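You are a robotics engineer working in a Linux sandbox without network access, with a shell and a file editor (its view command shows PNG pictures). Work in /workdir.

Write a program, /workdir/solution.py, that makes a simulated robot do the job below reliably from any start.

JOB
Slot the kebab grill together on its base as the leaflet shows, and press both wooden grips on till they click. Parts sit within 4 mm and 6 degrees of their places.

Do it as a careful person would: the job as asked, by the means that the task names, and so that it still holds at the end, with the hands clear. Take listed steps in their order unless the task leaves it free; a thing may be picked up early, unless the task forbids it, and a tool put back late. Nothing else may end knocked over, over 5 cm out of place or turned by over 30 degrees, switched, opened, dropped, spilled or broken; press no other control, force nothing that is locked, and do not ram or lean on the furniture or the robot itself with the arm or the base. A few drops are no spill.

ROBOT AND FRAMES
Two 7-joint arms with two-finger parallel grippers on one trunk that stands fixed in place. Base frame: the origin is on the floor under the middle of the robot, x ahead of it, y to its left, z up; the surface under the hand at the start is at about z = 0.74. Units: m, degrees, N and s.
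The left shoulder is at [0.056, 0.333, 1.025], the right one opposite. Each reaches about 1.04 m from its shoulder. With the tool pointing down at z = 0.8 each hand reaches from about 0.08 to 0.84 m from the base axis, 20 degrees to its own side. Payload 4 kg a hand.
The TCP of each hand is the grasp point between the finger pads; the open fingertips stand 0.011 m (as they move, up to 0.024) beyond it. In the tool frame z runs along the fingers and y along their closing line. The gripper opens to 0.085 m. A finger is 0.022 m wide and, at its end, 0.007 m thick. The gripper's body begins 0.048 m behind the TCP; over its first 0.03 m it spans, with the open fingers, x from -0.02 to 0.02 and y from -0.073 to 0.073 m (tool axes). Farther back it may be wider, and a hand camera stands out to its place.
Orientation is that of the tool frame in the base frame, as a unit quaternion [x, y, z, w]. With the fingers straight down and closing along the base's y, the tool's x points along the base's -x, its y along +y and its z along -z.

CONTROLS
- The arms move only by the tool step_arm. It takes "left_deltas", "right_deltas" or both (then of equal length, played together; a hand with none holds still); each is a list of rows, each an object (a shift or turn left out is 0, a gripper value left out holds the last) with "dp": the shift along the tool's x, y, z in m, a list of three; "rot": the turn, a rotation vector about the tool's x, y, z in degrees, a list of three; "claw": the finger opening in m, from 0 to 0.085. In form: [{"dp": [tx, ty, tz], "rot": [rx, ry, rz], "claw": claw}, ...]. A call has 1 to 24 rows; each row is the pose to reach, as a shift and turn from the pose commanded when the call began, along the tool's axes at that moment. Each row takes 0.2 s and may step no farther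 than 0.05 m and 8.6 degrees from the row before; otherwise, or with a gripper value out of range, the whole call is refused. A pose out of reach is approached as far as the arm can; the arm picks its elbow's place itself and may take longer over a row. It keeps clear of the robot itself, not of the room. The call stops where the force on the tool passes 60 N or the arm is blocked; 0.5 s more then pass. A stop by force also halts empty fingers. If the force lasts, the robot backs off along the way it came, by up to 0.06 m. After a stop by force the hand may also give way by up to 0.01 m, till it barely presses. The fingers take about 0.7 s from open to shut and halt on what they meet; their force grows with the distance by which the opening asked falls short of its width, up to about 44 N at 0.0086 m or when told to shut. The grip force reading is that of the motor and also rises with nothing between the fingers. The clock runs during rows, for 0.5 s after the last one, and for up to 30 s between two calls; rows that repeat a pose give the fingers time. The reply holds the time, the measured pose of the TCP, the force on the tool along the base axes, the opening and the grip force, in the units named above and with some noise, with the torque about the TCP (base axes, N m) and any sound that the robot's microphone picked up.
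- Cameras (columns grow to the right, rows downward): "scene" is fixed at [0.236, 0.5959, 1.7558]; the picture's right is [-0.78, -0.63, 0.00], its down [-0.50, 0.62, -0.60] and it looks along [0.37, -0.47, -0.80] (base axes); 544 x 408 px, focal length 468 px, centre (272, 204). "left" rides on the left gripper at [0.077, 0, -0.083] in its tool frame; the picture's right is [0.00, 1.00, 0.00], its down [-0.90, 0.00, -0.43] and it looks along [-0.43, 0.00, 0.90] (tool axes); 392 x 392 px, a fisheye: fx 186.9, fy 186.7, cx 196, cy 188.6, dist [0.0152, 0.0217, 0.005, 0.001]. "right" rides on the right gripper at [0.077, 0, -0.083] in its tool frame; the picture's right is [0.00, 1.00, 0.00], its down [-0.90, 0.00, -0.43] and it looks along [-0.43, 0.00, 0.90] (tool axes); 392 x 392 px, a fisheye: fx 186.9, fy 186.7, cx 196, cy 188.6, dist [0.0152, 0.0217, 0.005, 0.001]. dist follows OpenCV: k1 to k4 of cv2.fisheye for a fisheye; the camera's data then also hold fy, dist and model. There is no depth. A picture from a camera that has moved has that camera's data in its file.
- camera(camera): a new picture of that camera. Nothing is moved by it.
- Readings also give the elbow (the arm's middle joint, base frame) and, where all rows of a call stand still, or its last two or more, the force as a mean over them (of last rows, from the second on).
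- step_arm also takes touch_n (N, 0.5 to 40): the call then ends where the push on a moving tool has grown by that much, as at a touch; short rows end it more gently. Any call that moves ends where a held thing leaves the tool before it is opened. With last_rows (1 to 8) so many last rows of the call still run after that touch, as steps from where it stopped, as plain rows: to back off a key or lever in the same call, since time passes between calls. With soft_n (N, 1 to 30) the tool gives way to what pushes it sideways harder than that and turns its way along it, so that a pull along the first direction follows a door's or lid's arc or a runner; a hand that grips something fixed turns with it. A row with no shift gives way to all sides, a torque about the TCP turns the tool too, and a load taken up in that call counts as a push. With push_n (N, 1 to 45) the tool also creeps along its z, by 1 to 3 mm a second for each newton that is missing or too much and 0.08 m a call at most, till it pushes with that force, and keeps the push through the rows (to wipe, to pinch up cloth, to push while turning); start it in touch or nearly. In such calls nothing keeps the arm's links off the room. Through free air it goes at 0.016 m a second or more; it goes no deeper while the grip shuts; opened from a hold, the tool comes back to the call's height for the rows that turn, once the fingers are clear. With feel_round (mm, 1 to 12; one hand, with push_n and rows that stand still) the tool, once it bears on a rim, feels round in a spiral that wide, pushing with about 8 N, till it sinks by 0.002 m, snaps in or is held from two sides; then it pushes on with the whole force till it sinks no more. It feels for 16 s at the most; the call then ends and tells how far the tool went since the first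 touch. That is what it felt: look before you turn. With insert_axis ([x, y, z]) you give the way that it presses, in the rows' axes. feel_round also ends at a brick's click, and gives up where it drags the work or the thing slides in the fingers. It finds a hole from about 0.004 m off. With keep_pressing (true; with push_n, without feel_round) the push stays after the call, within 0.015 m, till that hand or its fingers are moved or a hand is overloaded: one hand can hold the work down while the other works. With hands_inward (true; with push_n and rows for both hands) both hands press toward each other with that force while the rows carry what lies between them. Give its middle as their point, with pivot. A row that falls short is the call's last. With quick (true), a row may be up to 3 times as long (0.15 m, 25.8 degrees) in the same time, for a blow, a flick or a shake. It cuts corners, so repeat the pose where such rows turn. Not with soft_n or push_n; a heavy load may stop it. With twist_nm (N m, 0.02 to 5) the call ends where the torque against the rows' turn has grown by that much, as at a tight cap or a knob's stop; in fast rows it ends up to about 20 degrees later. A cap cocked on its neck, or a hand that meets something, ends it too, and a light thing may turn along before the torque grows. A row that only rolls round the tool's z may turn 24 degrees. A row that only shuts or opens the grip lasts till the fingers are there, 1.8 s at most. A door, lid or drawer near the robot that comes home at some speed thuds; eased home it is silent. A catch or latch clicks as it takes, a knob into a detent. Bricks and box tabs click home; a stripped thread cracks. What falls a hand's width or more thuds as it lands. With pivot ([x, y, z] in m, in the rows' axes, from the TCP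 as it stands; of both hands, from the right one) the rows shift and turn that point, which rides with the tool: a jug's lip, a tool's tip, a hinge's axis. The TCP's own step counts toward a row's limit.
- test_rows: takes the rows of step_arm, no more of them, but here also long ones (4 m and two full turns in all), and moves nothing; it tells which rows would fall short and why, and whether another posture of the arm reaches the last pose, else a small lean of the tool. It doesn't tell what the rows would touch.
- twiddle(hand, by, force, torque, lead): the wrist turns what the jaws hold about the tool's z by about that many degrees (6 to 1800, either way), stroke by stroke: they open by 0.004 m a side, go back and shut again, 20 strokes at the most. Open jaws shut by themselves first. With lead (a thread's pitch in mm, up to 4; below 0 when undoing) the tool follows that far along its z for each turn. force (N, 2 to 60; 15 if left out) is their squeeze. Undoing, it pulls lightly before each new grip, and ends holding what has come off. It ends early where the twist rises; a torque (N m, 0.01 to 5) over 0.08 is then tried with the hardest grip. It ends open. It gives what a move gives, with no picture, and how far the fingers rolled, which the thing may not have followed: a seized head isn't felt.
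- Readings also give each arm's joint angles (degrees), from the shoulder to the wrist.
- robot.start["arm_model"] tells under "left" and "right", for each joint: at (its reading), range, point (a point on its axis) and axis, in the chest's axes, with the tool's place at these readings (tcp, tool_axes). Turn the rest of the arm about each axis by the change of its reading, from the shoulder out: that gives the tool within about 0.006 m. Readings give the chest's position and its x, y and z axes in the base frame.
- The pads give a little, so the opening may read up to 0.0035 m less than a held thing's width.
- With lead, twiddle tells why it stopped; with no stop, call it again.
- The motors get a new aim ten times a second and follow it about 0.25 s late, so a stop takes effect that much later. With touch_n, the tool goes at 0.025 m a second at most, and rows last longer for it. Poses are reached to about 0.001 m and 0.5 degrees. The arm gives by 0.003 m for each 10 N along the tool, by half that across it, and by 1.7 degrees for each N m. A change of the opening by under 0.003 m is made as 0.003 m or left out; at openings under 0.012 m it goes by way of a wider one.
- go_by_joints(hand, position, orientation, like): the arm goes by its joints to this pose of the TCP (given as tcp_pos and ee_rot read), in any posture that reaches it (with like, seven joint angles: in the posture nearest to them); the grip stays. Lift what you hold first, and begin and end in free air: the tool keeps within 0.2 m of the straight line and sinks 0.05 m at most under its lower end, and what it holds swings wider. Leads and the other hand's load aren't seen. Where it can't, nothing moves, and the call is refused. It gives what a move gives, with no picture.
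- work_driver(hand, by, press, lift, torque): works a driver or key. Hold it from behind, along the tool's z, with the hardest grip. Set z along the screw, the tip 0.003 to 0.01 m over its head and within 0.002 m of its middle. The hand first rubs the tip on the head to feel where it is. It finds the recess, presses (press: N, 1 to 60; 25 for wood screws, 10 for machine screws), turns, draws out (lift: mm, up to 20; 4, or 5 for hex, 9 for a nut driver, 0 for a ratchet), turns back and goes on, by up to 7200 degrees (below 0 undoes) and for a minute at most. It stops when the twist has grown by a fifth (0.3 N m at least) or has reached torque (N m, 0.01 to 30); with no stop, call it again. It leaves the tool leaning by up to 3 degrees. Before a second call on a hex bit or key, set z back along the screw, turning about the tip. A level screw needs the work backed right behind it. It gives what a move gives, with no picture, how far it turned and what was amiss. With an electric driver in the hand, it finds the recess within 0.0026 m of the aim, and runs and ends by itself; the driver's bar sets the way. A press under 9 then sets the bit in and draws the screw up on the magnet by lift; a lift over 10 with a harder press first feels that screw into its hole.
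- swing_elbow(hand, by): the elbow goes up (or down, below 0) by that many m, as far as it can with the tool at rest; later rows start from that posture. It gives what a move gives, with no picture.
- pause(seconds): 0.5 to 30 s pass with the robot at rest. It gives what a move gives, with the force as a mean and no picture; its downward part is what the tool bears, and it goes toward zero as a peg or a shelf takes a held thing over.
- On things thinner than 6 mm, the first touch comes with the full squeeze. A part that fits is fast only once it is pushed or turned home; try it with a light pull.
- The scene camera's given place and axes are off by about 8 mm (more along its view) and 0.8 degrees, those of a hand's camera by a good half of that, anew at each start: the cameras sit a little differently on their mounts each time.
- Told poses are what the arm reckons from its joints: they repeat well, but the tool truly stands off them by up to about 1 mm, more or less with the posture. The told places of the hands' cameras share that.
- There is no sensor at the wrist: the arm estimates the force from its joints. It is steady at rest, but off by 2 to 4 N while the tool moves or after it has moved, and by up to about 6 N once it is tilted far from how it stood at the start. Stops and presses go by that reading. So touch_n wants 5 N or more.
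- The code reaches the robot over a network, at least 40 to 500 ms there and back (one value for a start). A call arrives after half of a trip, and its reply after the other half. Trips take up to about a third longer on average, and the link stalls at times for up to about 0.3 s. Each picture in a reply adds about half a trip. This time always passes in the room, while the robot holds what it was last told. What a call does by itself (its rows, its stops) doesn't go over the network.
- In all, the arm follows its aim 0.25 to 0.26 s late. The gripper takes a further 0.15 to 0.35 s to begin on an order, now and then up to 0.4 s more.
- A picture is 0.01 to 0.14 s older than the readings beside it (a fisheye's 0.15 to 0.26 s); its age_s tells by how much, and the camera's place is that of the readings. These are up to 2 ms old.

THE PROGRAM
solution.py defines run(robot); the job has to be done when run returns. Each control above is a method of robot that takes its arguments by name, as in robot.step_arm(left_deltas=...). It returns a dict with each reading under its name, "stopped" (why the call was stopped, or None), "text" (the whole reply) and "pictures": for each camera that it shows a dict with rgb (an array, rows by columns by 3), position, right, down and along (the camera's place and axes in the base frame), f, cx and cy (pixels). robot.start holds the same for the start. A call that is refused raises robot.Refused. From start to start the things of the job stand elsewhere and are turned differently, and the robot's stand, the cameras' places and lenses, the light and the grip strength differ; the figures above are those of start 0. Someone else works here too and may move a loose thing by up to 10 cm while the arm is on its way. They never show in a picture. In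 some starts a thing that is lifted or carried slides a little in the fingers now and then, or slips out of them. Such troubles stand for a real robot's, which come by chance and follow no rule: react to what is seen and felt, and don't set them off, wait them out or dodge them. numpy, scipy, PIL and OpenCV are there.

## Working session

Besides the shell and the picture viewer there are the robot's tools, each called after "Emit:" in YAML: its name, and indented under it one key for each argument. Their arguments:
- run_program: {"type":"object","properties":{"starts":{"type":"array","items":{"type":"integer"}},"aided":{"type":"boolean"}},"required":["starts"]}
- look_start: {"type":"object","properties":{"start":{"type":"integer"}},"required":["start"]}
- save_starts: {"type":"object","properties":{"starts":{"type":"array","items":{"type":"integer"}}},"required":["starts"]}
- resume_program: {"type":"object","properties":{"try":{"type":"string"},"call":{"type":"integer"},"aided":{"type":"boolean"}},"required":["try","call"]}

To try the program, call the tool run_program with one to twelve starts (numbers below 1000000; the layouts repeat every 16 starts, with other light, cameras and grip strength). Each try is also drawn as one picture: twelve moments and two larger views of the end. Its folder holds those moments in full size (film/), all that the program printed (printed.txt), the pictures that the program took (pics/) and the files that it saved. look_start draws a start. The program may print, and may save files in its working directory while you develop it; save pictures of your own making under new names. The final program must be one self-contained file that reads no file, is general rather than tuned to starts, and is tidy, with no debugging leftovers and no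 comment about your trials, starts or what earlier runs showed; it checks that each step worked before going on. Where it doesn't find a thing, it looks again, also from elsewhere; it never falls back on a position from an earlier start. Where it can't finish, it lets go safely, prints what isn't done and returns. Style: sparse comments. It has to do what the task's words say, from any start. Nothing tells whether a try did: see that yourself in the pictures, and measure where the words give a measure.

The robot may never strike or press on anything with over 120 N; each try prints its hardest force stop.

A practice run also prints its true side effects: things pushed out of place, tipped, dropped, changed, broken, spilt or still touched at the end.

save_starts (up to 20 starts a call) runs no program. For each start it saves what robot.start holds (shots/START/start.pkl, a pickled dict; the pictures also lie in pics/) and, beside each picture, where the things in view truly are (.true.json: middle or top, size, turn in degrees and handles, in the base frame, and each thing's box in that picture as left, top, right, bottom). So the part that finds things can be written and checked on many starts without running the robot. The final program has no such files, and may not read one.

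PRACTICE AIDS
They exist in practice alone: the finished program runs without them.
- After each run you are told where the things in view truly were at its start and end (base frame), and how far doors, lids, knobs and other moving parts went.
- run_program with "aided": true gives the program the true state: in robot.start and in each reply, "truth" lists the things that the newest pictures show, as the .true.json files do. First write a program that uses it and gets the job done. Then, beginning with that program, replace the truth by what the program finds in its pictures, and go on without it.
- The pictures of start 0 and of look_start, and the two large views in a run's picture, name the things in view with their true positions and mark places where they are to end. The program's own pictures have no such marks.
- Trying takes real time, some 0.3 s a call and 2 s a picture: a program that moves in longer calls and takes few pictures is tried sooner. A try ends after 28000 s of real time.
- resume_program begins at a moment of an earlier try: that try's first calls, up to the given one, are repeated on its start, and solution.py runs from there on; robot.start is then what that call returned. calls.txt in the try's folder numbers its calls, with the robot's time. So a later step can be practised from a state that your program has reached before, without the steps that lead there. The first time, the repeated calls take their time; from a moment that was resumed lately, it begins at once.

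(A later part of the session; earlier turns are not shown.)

```bash
cd /workdir; cat runs/017_start26/log.txt | cut -c1-260; ls runs/017_start26 runs/017_start26/film; cat runs/017_start26/calls.txt | tail -5
```

```text
  17.9  >survey
  97.0   find base ('base[0.528 0.02  0.758] y89', np.float64(0.93), 'err [-0.5 -0.8  0.2] t0/0')
  97.0   find charcoal plate ('char[ 0.448 -0.333  0.761] y93', np.float64(0.99), 'err [0.5 0.3 0.1] t0/0')
  97.0   find side plate ('side[0.453 0.34  0.792] y90', np.float64(0.84), 'err [-0.7 -0.3  0. ] t0/0')
  97.0   find side plate ('side[0.517 0.34  0.792] y90', np.float64(0.84), 'err [-0.6 -0.4  0. ] t0/0')
  97.0   find end plate ('end [0.646 0.34  0.827] y90', np.float64(0.8), 'err [0.  0.2 0. ] t0/0')
  97.0   find end plate ('end [0.582 0.34  0.827] y90', np.float64(0.73), 'err [-0.1 -0.3 -0. ] t0/0')
  97.0   find wooden grip ('wood[0.705 0.111 0.751] y142', np.float64(0.98), 'err [-0.2  0.1  0.1] t90/90')
  97.0   find wooden grip ('wood[0.379 0.073 0.751] y44', np.float64(0.94), 'err [ 0.2 -0.3  0. ] t90/90')
  97.0   find wire grid ('wire[ 0.625 -0.341  0.76 ] y180', np.float64(0.95), 'err [-0.7 -2.8  0.5] t0/0')
  97.0     base[0.529 0.02  0.757] y89 0.97 err [ 0.1 -1.3 -0.7] t0/0
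  97.0     char[ 0.447 -0.334  0.761] y93 0.99 err [ 0.3 -0.9  0.4] t0/0
  97.0     side[0.453 0.34  0.792] y90 0.84 err [-1.3  0.2 -0.1] t0/0
  97.0     side[0.517 0.34  0.793] y90 0.83 err [-0.9  0.1  0.5] t0/0
  97.0     end [0.646 0.34  0.827] y90 0.80 err [-0.4  0.5  0.1] t0/0
  97.0     end [0.581 0.34  0.827] y90 0.71 err [-0.7  0.2  0. ] t0/0
  97.0     wood[0.706 0.111 0.751] y142 0.98 err [0.9 0.2 0.2] t90/90
  97.0     wood[0.378 0.072 0.751] y44 0.93 err [-0.8 -1.5  0. ] t90/90
  97.0     wire[ 0.626 -0.34   0.759] y-180 0.91 err [ 0.2 -1.6  0.3] t0/0
  97.0  >install end [0.646 0.34  0.827] y90 P[-0.115  0.     0.012] y90
 133.7    track [8] end [0.646 0.34  0.827] y90 end  0.87/82 err [ 0.1 -0.4  0.2] t0/0
 138.4    track [9] end [0.646 0.339 0.827] y90 end  0.85/78 err [-0.2 -1.1  0.3] t0/1
 138.4    track [8, 9] end [0.646 0.339 0.827] y90 end  0.88/160 err [-0.  -0.6  0.4] t0/0
 150.7   <take left end  lean0 c0.0 gap 0.0028 force 32.4 span 0.611 [ -3.  45.  -4.  68.   3.  66. -91.]
 161.9   <vantage P[ 0.487 -0.255  0.97 ] y-0 cpu 0
 168.0    track [10, 11] base[0.526 0.02  0.757] y89 base 0.93/247 err [-3.4 -1.  -0.8] t0/1 play
 168.0   gauge #10 off [ -1.1   1.9 -38.9] [ 0.24 -0.57 -0.02] slid [-2.1 -0.7  0.6] [-0.2 -0.3  0.1] end  0.78/138 base 0.96/223 err [-2.4 -1.3  0.6] t0/0
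 183.3   steps True 171.3:-5.8 169.4:-5.8 167.2:-5.7 165.3:-5.8 163.5:-5.8 161.2:-5.4 159.7:-5.3 157.0:-6.1 150.4:-6.0 147.5:-4.8 146.7:-1.1 seat 144.3 F [ 3.1 -1.3 -1.1]
 189.9   track [12, 13] base[0.528 0.02  0.757] y89 base 0.91/262 end  0.66/141 err [-1.1 -0.6 -0.6] t0/1 play [-0.5  0.3  0.  -1.1 -0.   0.2]
 193.3  >install end [0.581 0.34  0.827] y90 P[0.115 0.    0.012] y90
 200.3    track [14] end [0.582 0.34  0.827] y90 end  0.88/80 err [ 0.1 -0.5  0.2] t0/0
 202.2    track [15] end [0.582 0.339 0.827] y90 end  0.77/77 err [-0.2 -0.6  0.2] t0/0
 202.2    track [14, 15] end [0.582 0.339 0.827] y90 end  0.81/146 err [-0.  -0.5  0.4] t0/0
 214.5   <take left end  lean0 c0.0 gap 0.0028 force 33.1 span 0.546 [  0.  37.   2.  85.  -2.  58. -88.]
 225.6   <vantage P[ 0.488 -0.025  0.97 ] y-0 cpu 0
 232.6    track [16, 17] base[0.528 0.021 0.757] y89 base 0.88/245 end  0.74/215 err [-1.2 -0.4 -0.7] t0/1 play [-0.9  0.3  0.4 -3.1 -0.1 -0.1]
 232.6   gauge #16 off [ -0.2   0.9 -39.4] [-0.58  0.56  0.64] slid [-1.6  0.1  0.6] [ 0.2 -0.5 -0.1] end  0.83/159 base 0.91/240 end  0.76/212 err [-1.5 -0.7  3.4] t1/1
 246.7   steps True 171.0:-5.8 169.0:-6.8 167.1:-6.7 165.3:-4.7 163.6:-5.6 161.0:-5.8 159.7:-5.6 156.9:-3.6 150.0:-4.6 148.8:1.2 seat 143.7 F [ 1.6 -1.6  1.2]
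 253.3   track [18, 19] base[0.529 0.02  0.757] y89 base 0.86/225 end  0.82/240 end  0.71/174 err [ 0.1 -0.9 -0.5] t0/1 play [-0.5  0.7  0.2 -2.7 -0.1 -0.1] [-0.3  0.1  0.3  1.4 -0.   0.1]
 257.9  >install side[0.453 0.34  0.792] y90 P[ 0.    -0.065  0.052] y0
 265.0    track [20] side[0.454 0.339 0.792] y90 side 0.84/101 err [-0.5 -0.9 -0. ] t0/1
 270.1    track [21] side[0.454 0.339 0.792] y90 side 0.87/159 err [-0.3 -0.6 -0. ] t0/1
 270.1    track [20, 21] side[0.454 0.339 0.792] y90 side 0.86/260 err [-0.4 -0.8  0. ] t0/1
 282.8   <take left side lean1 c0.4 gap 0.0028 force 32.5 span 0.412 [  2.  32.   4. 114.  -2.  36. -87.]
 290.1   <vantage P[ 0.393 -0.021  0.97 ] y90 cpu 0
 299.1    track [22, 23] base[0.529 0.02  0.758] y89 base 0.90/210 end  0.79/88 end  0.72/201 err [ 0.  -1.1 -0.2] t0/0 play [-0.3  0.1  0.1 -2.5 -0.  -0.1] [-0.4  0.   0.2  1.6 -0.1  0.1]
 299.1   gauge #22 off [  2.3   1.7 -87. ] [ 0.61 -1.2   0.09] slid [-1.3 -0.6  1.9] [-0.4  0.9  0. ] side 0.96/189 base 0.91/208 end  0.85/82 end  0.75/191 err [ 0.5 -1.6  0.3] t2/1
 328.7   steps True 191.4:-7.0 189.4:-6.0 187.9:-5.3 185.4:-7.7 183.5:-7.4 174.8:-5.6 166.6:-5.9 158.1:-4.2 155.4:-6.3 154.1:-5.6 151.6:-3.8 155.7:-6.7 156.3:-7.7~ 153.5:-5.4 151.9:-7.3 149.5:-7.0 147.7:-6.2 146.1:-5.3 143.9:-5.7 134.9:-5.3 126.8:-6.1 120.3:-7
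 334.6   track [24, 25] base[0.529 0.02  0.759] y89 base 0.97/174 end  0.58/84 end  0.66/176 side 0.92/265 err [ 0.5 -1.1  0.6] t0/0 play [-0.1  0.2  0.1  0.3 -0.1  0.1] [-0.1  2.   0.  -0.1  0.1  0. ]
 341.0  >install side[0.517 0.34  0.793] y90 P[0.    0.065 0.052] y0
 347.1    track [26] side[0.518 0.34  0.793] y90 side 0.79/98 err [-0.5 -0.2  0.5] t0/0
 352.3    track [27] side[0.518 0.34  0.793] y90 side 0.90/158 err [-0.  -0.4  0.6] t0/0
 352.3    track [26, 27] side[0.518 0.34  0.793] y90 side 0.86/256 err [-0.1 -0.4  0.6] t0/0
 364.4   <take left side lean0 c0.3 gap 0.0028 force 32.6 span 0.471 [  2.  37.   4. 102.  -4.  42. -86.]
 377.3   <vantage P[ 0.304 -0.019  0.97 ] y90 cpu 0
 386.4    track [28, 29] base[0.529 0.02  0.759] y89 base 0.70/172 end  0.40/164 end  0.40/66 side 0.56/205 err [ 0.2 -0.5  0.6] t0/0 play [ 0.2 -0.1  0.   0.5 -0.  -0. ] [-0.3  1.6 -0.2 -0.3 -0.   0. ]
 386.4   gauge #28 off [ -3.3  -0.1 -86.1] [-0.12  0.31 -0.44] slid [ 1.3 -0.4  0.8] [-0.1  0.   0.1] side 0.96/228 base 0.97/137 end  0.57/124 end  0.50/48 side 0.86/134 err [-0.4 -1.   0.5] t0/0
 409.0   steps True 193.1:-7.7 190.6:-8.7 188.9:-6.4 186.3:-5.8 184.8:-6.6 175.9:-6.0 167.5:-4.9 159.5:-6.8 156.8:-7.0 154.7:-6.2 152.8:-6.9 150.6:-6.9 148.8:-5.7 147.0:-6.7 144.5:-6.5 135.6:-7.7 127.7:-7.1 121.8:-6.6 118.8:-5.8 116.0:-6.3 seat 116.0 F [ 2.  -
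 414.9   track [30, 31] base[0.53  0.02  0.759] y89 base 0.89/175 end  0.63/130 end  0.59/79 side 0.86/210 side 0.97/302 err [ 1.1 -0.6  0.6] t0/0 play [-0.2  1.7 -0.4 -0.3 -0.   0.1] [-0.2  0.4  0.3  0.4 -0.1  0.1]
 421.5  >install char[ 0.447 -0.334  0.761] y93 P[0.    0.    0.055] y0
 433.0    track [32] char[ 0.448 -0.333  0.762] y93 char 0.97/119 err [ 1.2 -0.5  0.5] t0/0
 438.3    track [33] char[ 0.449 -0.334  0.762] y93 char 0.97/142 err [ 1.6 -0.7  0.7] t0/0
 438.3    track [32, 33] char[ 0.448 -0.334  0.762] y93 char 0.98/261 err [ 1.5 -0.7  0.9] t0/0
 450.2   <take right char lean0 c0.0 gap 0.0028 force 32.6 span 0.392 [-20.  40. -28. 117.  35.  32.  60.]
 457.5   <vantage P[0.37 0.06 0.97] y-90 cpu 0
 465.1    track [34, 35] base[0.531 0.02  0.758] y89 base 0.94/62 end  0.36/80 end  0.27/176 side 0.20/226 side 0.53/275 err [ 2.  -1.   0.5] t0/1 play [ 0.3  7.1 -0.8  2.4 -0.1 -0.6] [ 0.  -0.2  0.1 -1.   0.  -0.1]
 465.1   gauge #34 off [  -0.5    0.2 -115.5] [ 0.06  0.04 -0.03] slid [ 0.4 -1.   0.1] [-0.1 -0.4  0.1] char 0.86/277 base 0.94/62 end  0.54/52 end  0.77/56 side 0.71/10 side 0.95/151 err [ 1.3 -1.   0.9] t0/0
 493.6   steps True 201.2:-4.8 199.3:-4.3 197.4:-4.2 195.4:-4.6 193.6:-4.4 183.0:-4.5 175.2:-4.1 169.3:-4.2 167.1:-4.1 165.0:-3.9 163.4:-3.8 159.5:-3.6 151.1:-4.4 143.8:-4.3 135.0:-4.1 127.1:-5.0 118.8:-4.2 110.5:-2.9 103.0:-2.8 96.8:-2.0 93.9:-2.2 92.1:-0.7 s
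 497.8   track [36, 37] base[0.529 0.02  0.759] y89 base 0.94/64 end  0.63/69 end  0.86/121 side 0.89/185 side 0.72/262 char 0.86/191 err [ 0.5 -0.8  0.7] t0/0 play [ 0.3 -0.7 -0.3 -0.  -0.  -0. ] [-0.   0.3  0.3 -0.1 -0.4  0.4]
 504.2  >install wire[ 0.626 -0.34   0.759] y-180 P[0.    0.    0.128] y90
 511.1    track [38] wire[ 0.626 -0.341  0.759] y-179 wire 0.84/39 err [ 0.1 -2.6  0.2] t0/0
 516.5    track [39] wire[ 0.625 -0.34   0.759] y-180 wire 0.94/81 err [-0.8 -1.7  0.2] t0/0
 516.5    track [38, 39] wire[ 0.625 -0.34   0.759] y-180 wire 0.94/119 err [-0.5 -1.8  0.4] t0/0
 526.6   <take right wire lean0 c0.0 gap 0.0561 force 36.5 span 0.567 [ -9.  54. -14.  80.  15.  49.  -9.]
 536.2   <vantage P[0.49 0.18 0.97] y-0 cpu 0
 542.5    track [40, 41] base[0.529 0.021 0.759] y89 base 0.60/112 end  0.73/125 end  0.58/176 side 0.76/320 side 0.46/138 char 0.63/155 err [-0.  -0.4  1.3] t0/1 play [ 1.  -0.3 -0.   1.4  0.1 -0.4] [-0.4 -0.3 -0.5 -0.3  0.1  0.3]
 542.5   gauge #40 off [  1.5  -2.3 -43.8] [-0.73  0.75 -0.05] slid [0.4 1.4 0.4] [ 0.4 -0.1  0.1] wire 0.65/147 base 0.79/74 end  0.74/123 end  0.62/182 side 0.79/318 side 0.52/124 char 0.79/156 err [-0.2 -1.9 -0.2] t0/0
 557.4   steps True 186.9:-1.9 185.2:-1.1 183.7:-1.1 180.8:-1.4 178.8:-0.8 170.0:-1.1 162.0:-0.8 156.3:-1.5 153.7:-1.2 150.8:-0.1 seat 150.1 F [ 0.4  0.2 -0.1]
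 563.0   track [42, 43] base[0.529 0.021 0.759] y89 base 0.83/71 end  0.77/106 end  0.71/156 side 0.71/286 side 0.47/186 char 0.48/176 wire 0.60/91 err [-0.5 -0.4  1.3] t0/0 play [ 2.9 -1.8  0.4  0.3 -0.   0.4] [-0.7  0.5 -0.1 -0.1  0.3 -1. ]
 566.7  >shift wood[0.378 0.072 0.751] y44 
 573.3    track [44] wood[0.38  0.071 0.751] y44 wood 0.72/14 err [ 1.  -1.7  0. ] t90/90
 579.3    track [45] wood[0.38  0.072 0.752] y45 wood 0.94/74 err [ 1.2 -1.2  0.6] t90/90
 579.3    track [44, 45] wood[0.38  0.072 0.752] y45 wood 0.94/101 err [ 1.  -1.1  1.1] t90/90
 579.3    rolled cap [ 0.7  -0.71  0.  ] rating 0.53 [(-45.0, 90)]
 590.9   <take right wood lean30 c1.7 gap 0.0264 force 30.8 span 0.354 [ 77.  44.  31. 126.  42. -22. -58.]
 605.4  >roll wood[ 0.6   -0.25   0.751] y120
 613.0    track [46] wood[ 0.601 -0.251  0.751] y120 wood 0.88/30 err [ 0.6 -0.5  0. ] t90/90
 619.1    track [47] wood[ 0.6   -0.252  0.751] y120 wood 0.63/96 err [-0.3 -1.7 -0. ] t90/90
 619.1    track [46, 47] wood[ 0.6   -0.251  0.751] y120 wood 0.72/128 err [ 0.  -1.4 -0.1] t90/90
 619.1    rolled cap [ 0.87  0.5  -0.  ] rating 0.41 [(30.0, 90)]
 630.9   <take right wood lean25 c0.0 gap 0.076 force 30.2 span 0.674 [11. 69. -4. 47. 10. 88. 14.]
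 639.3  >install wood[ 0.601 -0.251  0.753] y120 P[-0.115  0.     0.147] y90
 649.5    track [48] wood[ 0.601 -0.25   0.753] y120 wood 0.91/40 err [ 2.3 -0.   0. ] t0/0
 655.1    track [49] wood[ 0.601 -0.251  0.753] y120 wood 0.94/68 err [ 2.2 -0.8  0.3] t0/0
 655.1    track [48, 49] wood[ 0.601 -0.25   0.753] y120 wood 0.96/100 err [ 2.2 -0.5  0.5] t0/0
 655.1    rolled cap [-0.  0.  1.] rating 0.32 [(-150.0, 0)]
 664.5   <take right wood lean0 c0.0 gap 0.022 force 36.3 span 0.549 [-22.  69. -65.  83.  64.  70.  69.]
 673.8   <vantage P[0.485 0.065 0.97 ] y-0 cpu 0
 680.6    track [50, 51] base[0.529 0.02  0.759] y89 base 0.66/118 end  0.60/111 end  0.79/82 side 0.66/296 side 0.48/226 char 0.54/181 wire 0.59/81 err [-0.3 -1.2  1.4] t0/0 play [ 8.  -1.5  0.6  0.2  1.4  1.3] [-0.3 -1.  -0.4 -0.1  0.5 -0.4]
 680.6   gauge #50 off [  0.1  -0.5 -20.3] [-0.09  0.89  0.23] slid [ 0.4 -0.3 -3.3] [-0.1 -0.7 -0.1] wood 0.72/65 base 0.79/95 end  0.79/83 end  0.80/87 side 0.75/285 side 0.59/182 char 0.62/170 wire 0.65/77 err [ 0.8 -0.6  1.5] t0/1
 692.9   steps True 195.9:1.3 193.8:1.3 192.7:0.9 190.4:1.0 188.1:1.0 184.2:0.9 180.9:1.6 180.6:5.2 seat 178.3 F [ 2.1 -0.4  5.2]
 698.6      * right [ 0.5266 -0.0955  0.9194] F [ 0.  -0.6 22.6] gap 0.022 ['heard: snap'] [  2.  43. -46.  81.  31.  69. -52.]
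 699.8   steps True 180.5:8.1 180.5:11.3 180.4:14.7 180.4:17.5 180.3:20.8 179.4:22.6 179.3:10.4
 705.8   track [52, 53] base[0.529 0.021 0.759] y89 base 0.83/116 end  0.65/64 end  0.81/126 side 0.68/287 side 0.58/215 char 0.66/160 wire 0.67/65 wood 0.73/101 err [ 0.1 -0.3  1.4] t0/0 play [ 0.2 -0.9 -0.4  0.   0.1  0.2] [-0.4  0.8  1.1  0.4 -0.3 -0.3]
 710.1  >shift wood[0.706 0.111 0.751] y142 
 724.1    track [54] wood[0.705 0.112 0.751] y142 wood 0.89/34 err [0.5 0.8 0.2] t90/90
 729.3    track [55] wood[0.704 0.11  0.751] y141 wood 0.93/52 err [-0.6 -0.8  0.4] t90/90
 729.3    track [54, 55] wood[0.705 0.111 0.752] y141 wood 0.89/86 err [-0.3 -0.4  0.7] t90/90
 729.3    rolled cap [-0.62 -0.78  0.  ] rating 0.42 [(-129.0, 90)]
 729.3   <take none
 729.3  >shift wood[0.704 0.11  0.751] y141 
 736.7    track [56] wood[0.704 0.11  0.751] y141 wood 0.89/32 err [-0.9 -0.8  0.3] t90/90
 744.0    track [57] wood[0.704 0.11  0.751] y141 wood 0.88/52 err [-0.8 -1.2  0.5] t90/90
 744.0    track [56, 57] wood[0.704 0.11  0.752] y141 wood 0.91/89 err [-0.8 -1.1  0.7] t90/90
 744.0    rolled cap [-0.62 -0.78  0.  ] rating 0.45 [(-129.0, 90)]
 755.3   <take left wood lean0 c0.0 gap 0.0264 force 29.6 span 0.682 [ 12.  69. -23.  44.  22.  70.  10.]
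 768.3  >shift wood[0.7   0.05  0.751] y-150 
 781.9    track [58] wood[0.701 0.049 0.751] y-150 wood 0.86/24 err [ 1.2 -1.2  0.3] t90/90
 785.6    track [59] wood[0.701 0.049 0.751] y-150 wood 0.00/73 err [11.2 67.8  0.3] t90/90
 792.2    track [60] wood[0.701 0.049 0.751] y-150 wood 0.00/40 err [11.2 67.8  0.3] t90/90
 792.2    find wooden grip ('wood[ 0.69  -0.021  0.751] y32', np.float64(0.87), 'err [ 0.2 -1.7 -0. ] t90/90')
 792.2    track [60] wood[ 0.69  -0.021  0.751] y32 wood 0.85/22 err [ 0.3 -1.7 -0. ] t90/90
 797.9    track [61] wood[ 0.691 -0.021  0.751] y32 wood 0.81/68 err [ 1.1 -2.   0.1] t90/90
 797.9    track [60, 61] wood[ 0.691 -0.021  0.751] y32 wood 0.86/95 err [ 0.9 -1.9  0.2] t90/90
 797.9    rolled cap [ 0.53 -0.85 -0.  ] rating 0.49 [(-58.0, 90)]
 804.7   <take right wood lean0 c1.6 gap 0.0267 force 31.3 span 0.702 [ 18.  75. -38.  33.  37.  78.  -6.]
 819.2  >roll wood[ 0.65  -0.25   0.751] y150
 828.2    track [62] wood[ 0.651 -0.25   0.751] y150 wood 0.88/30 err [ 1.1 -1.1 -0. ] t90/90
 833.8    track [63] wood[ 0.651 -0.252  0.751] y150 wood 0.63/89 err [ 0.6 -2.6 -0. ] t90/90
 833.8    track [62, 63] wood[ 0.651 -0.251  0.751] y150 wood 0.71/115 err [ 0.8 -2.1 -0.1] t90/90
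 833.8    rolled cap [ 0.49  0.87 -0.  ] rating 0.43 [(60.0, 90)]
 845.5   <take right wood lean25 c0.0 gap 0.076 force 29.6 span 0.687 [  8.  74. -28.  41.  42.  91.  30.]
 854.0  >install wood[ 0.651 -0.25   0.753] y150 P[0.115 0.    0.147] y90
 864.4    track [64] wood[ 0.651 -0.249  0.753] y151 wood 0.90/36 err [ 0.2 -0.4  0. ] t0/0
 869.9    track [65] wood[ 0.649 -0.25   0.753] y151 wood 0.84/58 err [-2.4 -0.8 -0.2] t0/0
 869.9    track [64, 65] wood[ 0.65  -0.25   0.753] y151 wood 0.86/96 err [-1.1 -0.9 -0.1] t0/0
 869.9    rolled cap [0. 0. 1.] rating 0.29 [(-119.0, 0)]
 879.5   <take right wood lean10 c0.5 gap 0.022 force 36.2 span 0.553 [ -1.  53. -22.  83.  36.  44. -66.]
 889.0   <vantage P[0.49  0.336 0.97 ] y-0 cpu 0
 895.3    track [66, 67] base[0.529 0.02  0.759] y89 base 0.85/120 end  0.76/46 end  0.49/169 side 0.65/160 side 0.26/114 char 0.72/127 wire 0.65/44 wood 0.62/12 err [-0.1 -1.   1.1] t0/0 play [-0.5 -0.3  0.   0.   0.1  0.1] [-0.8  1.2  0.4  0.1  0.1 -0. ]
 895.3   gauge #66 off [ -0.1   0.7 -26. ] [-0.79 -0.21 -0.34] slid [0.5 0.5 0.6] [ 0.2  0.1 -0.1] wood 0.77/58 base 0.84/116 end  0.73/45 end  0.67/128 side 0.63/199 side 0.34/96 char 0.81/114 wire 0.55/45 wood 0.53/11 err [ 1.  -0.5  1.8] t0/1
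 907.6   steps True 191.4:0.1 189.2:0.6 187.1:0.9 185.0:1.1 183.4:1.0 178.8:1.4 176.6:1.6 176.4:5.1 seat 173.2 F [0.8 0.1 5.1]
 913.3      * right [0.529  0.1351 0.9152] F [-0.5 -0.3 18.1] gap 0.022 ['heard: snap'] [ 35.  53. -33.  55.  36.  73. -65.]
 914.5   steps True 176.4:7.7 176.3:9.9 176.3:12.1 176.2:14.5 176.3:16.5 175.2:18.1 175.1:11.2
 920.2   track [68, 69] base[0.529 0.02  0.759] y89 base 0.83/99 end  0.77/61 end  0.68/112 side 0.72/182 side 0.54/104 char 0.82/116 wire 0.73/55 wood 0.83/32 wood 0.77/115 err [-0.  -1.3  0.9] t0/0 play [-0.6  1.8  0.8 -0.2 -0.1  0. ] [ 0.4  0.8  1.2 -0.  -0
runs/017_start26:
calls.txt
film
film.png
log.txt
pics
printed.txt
shots.pkl
solution.py

runs/017_start26/film:
00_0s.png
01_30s.png
02_77s.png
03_138s.png
04_175s.png
05_221s.png
06_312s.png
07_385s.png
08_481s.png
09_598s.png
10_816s.png
11_928s.png
643 920.2 s step_arm
644 920.3 s camera
645 920.4 s camera
646 923.4 s step_arm
647 928.4 s step_arm
```

View /workdir/runs/017_start26/film.png

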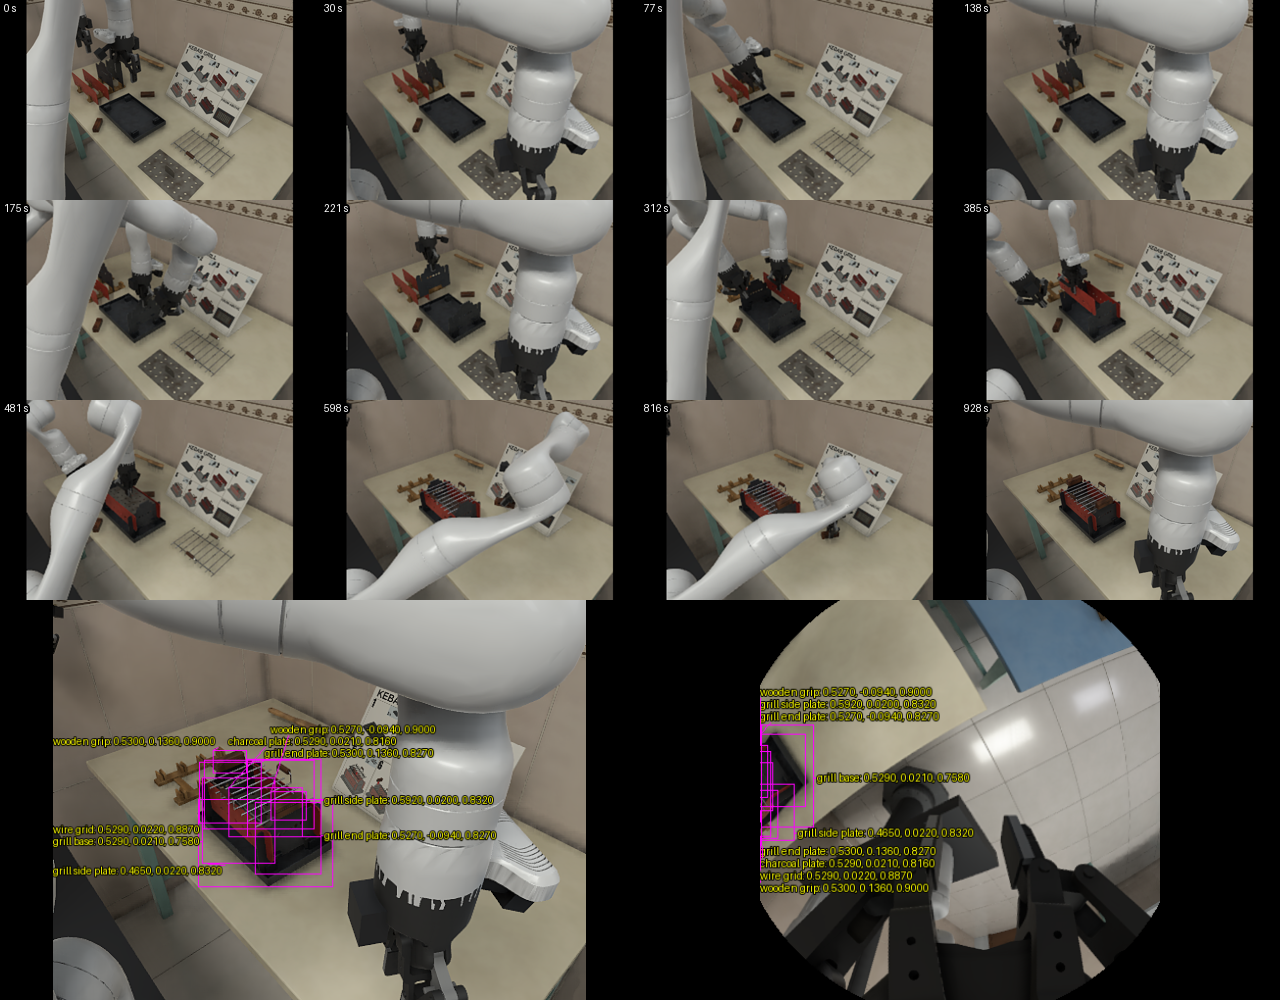

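```bash
cd /workdir; for r in runs/017_start*; do echo "== $r"; grep -E "TROUBLE|SHORT|left the tool|Error" $r/log.txt | cut -c1-250 | head -3; tail -1 $r/log.txt | cut -c1-600; done
```

```text
== runs/017_start16
 163.6     * right [0.4923 0.0042 0.9268] F [ 0.6 -1.7 -0.8] gap 0.017 ['heard: thud, thud', 'stopped in row 5 (right hand): the held thing left the tool; the commanded pose is now the measured one'] [ 12.  48. -52.  74.  37.  75.   5.]
 163.6   TROUBLE in shift the part slipped out of the fingers
 249.4  [('grill base', [0.721, 0.007, 0.758], 177.0, 0), ('grill end plate', [0.682, 0.34, 0.827], 0.0, 0), ('grill end plate', [0.746, 0.34, 0.827], 0.0, 0), ('grill side plate', [0.554, 0.34, 0.792], -90.0, 0), ('grill side plate', [0.618, 0.34, 0.792], -90.0, 0), ('charcoal plate', [0.571, -0.324, 0.761], 73.0, 0), ('wire grid', [0.78, -0.256, 0.759], 90.0, 0), ('wooden grip', [0.294, 0.19, 0.011], 179.0, 90), ('wooden grip', [0.505, -0.113, 0.751], 96.0, 90)]
== runs/017_start17
 674.4    TROUBLE in take the wooden grip could not be gripped
 674.4   TROUBLE in shift the wooden grip could not be gripped
 674.4  [('grill base', [0.555, 0.038, 0.758], -90.0, 0), ('grill end plate', [0.556, 0.153, 0.827], -90.0, 0), ('grill end plate', [0.555, -0.077, 0.827], -90.0, 0), ('grill side plate', [0.62, 0.038, 0.832], -90.0, 0), ('grill side plate', [0.491, 0.038, 0.832], 89.0, 0), ('charcoal plate', [0.555, 0.04, 0.816], -90.0, 0), ('wire grid', [0.555, 0.039, 0.887], -90.0, 0), ('wooden grip', [0.403, 0.025, 0.751], -98.0, 90), ('wooden grip', [0.329, -0.006, 0.751], -4.0, 90)]
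== runs/017_start18
1111.0      * SHORT right from [ 0.4791 -0.2727  0.9791] to [ 0.5748 -0.3283  0.811 ] [ 0.17  0.3  -0.94] at [ 0.5315 -0.304   0.9802] [ 0.17  0.3  -0.94] off 0.2 10 [ -35.   89. -138.   97.  -97. -118.  176.] [-11.  40.   0. 100. -32.  37.  97.]
1111.0    TROUBLE in take the right arm was held up: None
1111.0   TROUBLE in install the right arm was held up: None
1111.0  [('grill base', [0.663, -0.05, 0.758], -96.0, 0), ('grill end plate', [0.652, -0.165, 0.827], 84.0, 0), ('grill end plate', [0.676, 0.064, 0.827], 84.0, 0), ('grill side plate', [0.728, -0.057, 0.832], -96.0, 0), ('grill side plate', [0.6, -0.043, 0.832], -96.0, 0), ('charcoal plate', [0.663, -0.051, 0.816], -96.0, 0), ('wire grid', [0.665, -0.049, 0.887], -96.0, 0), ('wooden grip', [0.575, -0.324, 0.753], 150.0, 0), ('wooden grip', [0.652, -0.165, 0.9], 84.0, 0)]
== runs/017_start19
 958.0      * SHORT right from [ 0.4543 -0.249   0.9802] to [ 0.5532 -0.3038  0.8111] [ 0.17  0.3  -0.94] at [ 0.5367 -0.2935  0.9791] [ 0.17  0.3  -0.94] off 0.2 10 [ -34.   89. -138.   96.  -96. -117.  176.] [ -8.  38.   0. 106. -35.  34.  98.]
 958.0    TROUBLE in take the right arm was held up: None
 958.0   TROUBLE in install the right arm was held up: None
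 958.0  [('grill base', [0.657, -0.024, 0.758], -91.0, 0), ('grill end plate', [0.655, -0.139, 0.827], -91.0, 0), ('grill end plate', [0.659, 0.091, 0.827], -91.0, 0), ('grill side plate', [0.593, -0.023, 0.832], 89.0, 0), ('grill side plate', [0.721, -0.025, 0.832], -91.0, 0), ('charcoal plate', [0.657, -0.024, 0.816], -91.0, 0), ('wire grid', [0.658, -0.023, 0.887], 89.0, 0), ('wooden grip', [0.552, -0.301, 0.753], 150.0, 0), ('wooden grip', [0.655, -0.139, 0.9], 89.0, 0)]
== runs/017_start20
 393.1     * left [0.4658 0.2915 0.9929] F [-0.8  0.1 -0.6] gap 0.0 ['stopped in row 6 (left hand): the held thing left the tool; the commanded pose is now the measured one'] [ 12.  17.   8.  97.  -1.  67. -94.]
 393.1   TROUBLE in install the part slipped out of the fingers
 474.5  [('grill base', [0.525, 0.031, 0.758], 177.0, 0), ('grill end plate', [0.64, 0.025, 0.827], 177.0, 0), ('grill end plate', [0.41, 0.036, 0.827], 177.0, 0), ('grill side plate', [0.522, -0.033, 0.832], 177.0, 0), ('grill side plate', [0.468, 0.289, 0.792], -90.0, 0), ('charcoal plate', [0.438, -0.432, 0.761], -87.0, 0), ('wire grid', [0.659, -0.253, 0.759], -101.0, 0), ('wooden grip', [0.345, 0.198, 0.751], 62.0, 90), ('wooden grip', [0.501, -0.248, 0.751], 35.0, 90)]
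== runs/017_start21
 144.3     * left [0.6388 0.3463 1.0637] F [1.2 1.6 0.2] gap 0.0 ['heard: thud', 'stopped in row 8 (left hand): the held thing left the tool; the commanded pose is now the measured one'] [ -6.  40. -12.  47.   8.  94. -82.]
 144.3   TROUBLE in install the part slipped out of the fingers
 221.2  [('grill base', [0.58, 0.068, 0.758], 85.0, 0), ('grill end plate', [0.579, 0.391, 0.827], 0.0, 2), ('grill end plate', [0.603, 0.309, 0.81], -1.0, 21), ('grill side plate', [0.454, 0.39, 0.792], -90.0, 0), ('grill side plate', [0.518, 0.39, 0.792], -90.0, 0), ('charcoal plate', [0.434, -0.257, 0.761], -97.0, 0), ('wire grid', [0.673, -0.372, 0.759], 5.0, 0), ('wooden grip', [0.376, 0.199, 0.751], -132.0, 90), ('wooden grip', [0.43, 0.107, 0.751], -167.0, 90)]
== runs/017_start22
 660.1     * left [ 0.5589 -0.1717  0.9027] F [ 1.9 -0.3 -0.2] gap 0.0 ['stopped in row 4 (left hand): the held thing left the tool; the commanded pose is now the measured one'] [ 31.  61. -39.  41.  29.  76.  24.]
 660.1   TROUBLE in install the part slipped out of the fingers
 754.4  [('grill base', [0.647, 0.115, 0.758], -90.0, 0), ('grill end plate', [0.646, 0.23, 0.827], -90.0, 0), ('grill end plate', [0.648, 0.0, 0.827], -90.0, 0), ('grill side plate', [0.711, 0.116, 0.832], 90.0, 0), ('grill side plate', [0.582, 0.115, 0.832], -90.0, 0), ('charcoal plate', [0.561, -0.172, 0.761], -79.0, 0), ('wire grid', [0.797, -0.159, 0.759], 91.0, 0), ('wooden grip', [0.487, 0.285, 0.751], -138.0, 90), ('wooden grip', [0.499, 0.174, 0.751], 150.0, 90)]
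== runs/017_start25
 610.6      * right [0.5886 0.0601 0.9177] F [-0.1 -0.5  1.1] gap 0.0451 ['stopped in row 2 (right hand): the held thing left the tool; the commanded pose is now the measured one'] [ 32.  56. -15.  41.  12.  84. -54.]
 610.6    TROUBLE in lower the part slipped out of the fingers
 610.6   TROUBLE in install the part slipped out of the fingers
 698.4  [('grill base', [0.602, 0.109, 0.758], -103.0, 0), ('grill end plate', [0.628, 0.221, 0.827], -103.0, 0), ('grill end plate', [0.575, -0.003, 0.827], -103.0, 0), ('grill side plate', [0.539, 0.124, 0.832], -103.0, 0), ('grill side plate', [0.664, 0.094, 0.832], -103.0, 0), ('charcoal plate', [0.602, 0.11, 0.816], 77.0, 0), ('wire grid', [0.603, 0.117, 0.887], -103.0, 0), ('wooden grip', [0.399, 0.148, 0.751], -99.0, 90), ('wooden grip', [0.421, -0.043, 0.751], -179.0, 90)]
== runs/017_start26
 920.2   track [68, 69] base[0.529 0.02  0.759] y89 base 0.83/99 end  0.77/61 end  0.68/112 side 0.72/182 side 0.54/104 char 0.82/116 wire 0.73/55 wood 0.83/32 wood 0.77/115 err [-0.  -1.3  0.9] t0/0 play [-0.6  1.8  0.8 -0.2 -0.1  0. ] [ 0.4  0.8  1.2 -0.  -0.3 -0. ]
== runs/017_start28
 548.1     * left [0.4626 0.2653 0.9982] F [ 0.7 -0.5 -1.3] gap 0.0 ['heard: thud', 'stopped in row 8 (left hand): the held thing left the tool; the commanded pose is now the measured one'] [  8.  17.  -1.  96.   1.  68. -92.]
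 548.1   TROUBLE in install the part slipped out of the fingers
 644.1  [('grill base', [0.569, -0.024, 0.758], -163.0, 0), ('grill end plate', [0.679, 0.009, 0.827], 17.0, 0), ('grill end plate', [0.459, -0.058, 0.827], -163.0, 0), ('grill side plate', [0.454, 0.289, 0.792], -90.0, 0), ('grill side plate', [0.588, -0.086, 0.832], -163.0, 0), ('charcoal plate', [0.442, -0.353, 0.761], 86.0, 0), ('wire grid', [0.641, -0.297, 0.759], -78.0, 0), ('wooden grip', [0.39, 0.128, 0.751], 177.0, 90), ('wooden grip', [0.373, -0.128, 0.751], -142.0, 90)]
== runs/017_start29
 775.2    TROUBLE in take the wooden grip is not where it was
 775.2   TROUBLE in install the wooden grip is not where it was
 775.2  [('grill base', [0.62, 0.045, 0.758], -2.0, 0), ('grill end plate', [0.735, 0.041, 0.827], -2.0, 0), ('grill end plate', [0.505, 0.049, 0.827], 178.0, 0), ('grill side plate', [0.618, -0.019, 0.832], -2.0, 0), ('grill side plate', [0.622, 0.11, 0.832], 178.0, 0), ('charcoal plate', [0.62, 0.046, 0.816], 178.0, 0), ('wire grid', [0.62, 0.046, 0.887], 178.0, 0), ('wooden grip', [0.626, -0.125, 0.751], 89.0, 90), ('wooden grip', [0.501, -0.226, 0.753], 150.0, 0)]
== runs/017_start31
 362.9     * SHORT right from [ 0.3004 -0.5601  1.081 ] to [0.2833 0.0565 0.97  ] [ 0.34 -0.06 -0.94] at [ 0.2869 -0.0505  0.9961] [ 0.28 -0.06 -0.96] off 19.7 24 [ 18.  13. -55. 110.  31.  64. -26.] [74. 21.  0. 99. 23. 60. -5.]
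 362.9   TROUBLE in install the right arm was held up: None
 362.9  [('grill base', [0.601, 0.046, 0.758], -8.0, 0), ('grill end plate', [0.487, 0.062, 0.864], 172.0, 1), ('grill end plate', [0.716, 0.029, 0.827], 172.0, 1), ('grill side plate', [0.504, 0.34, 0.792], -90.0, 0), ('grill side plate', [0.568, 0.34, 0.792], -90.0, 0), ('charcoal plate', [0.487, -0.307, 0.761], -96.0, 0), ('wire grid', [0.679, -0.207, 0.759], -80.0, 0), ('wooden grip', [0.624, 0.202, 0.751], -150.0, 90), ('wooden grip', [0.46, -0.108, 0.751], 180.0, 90)]
```

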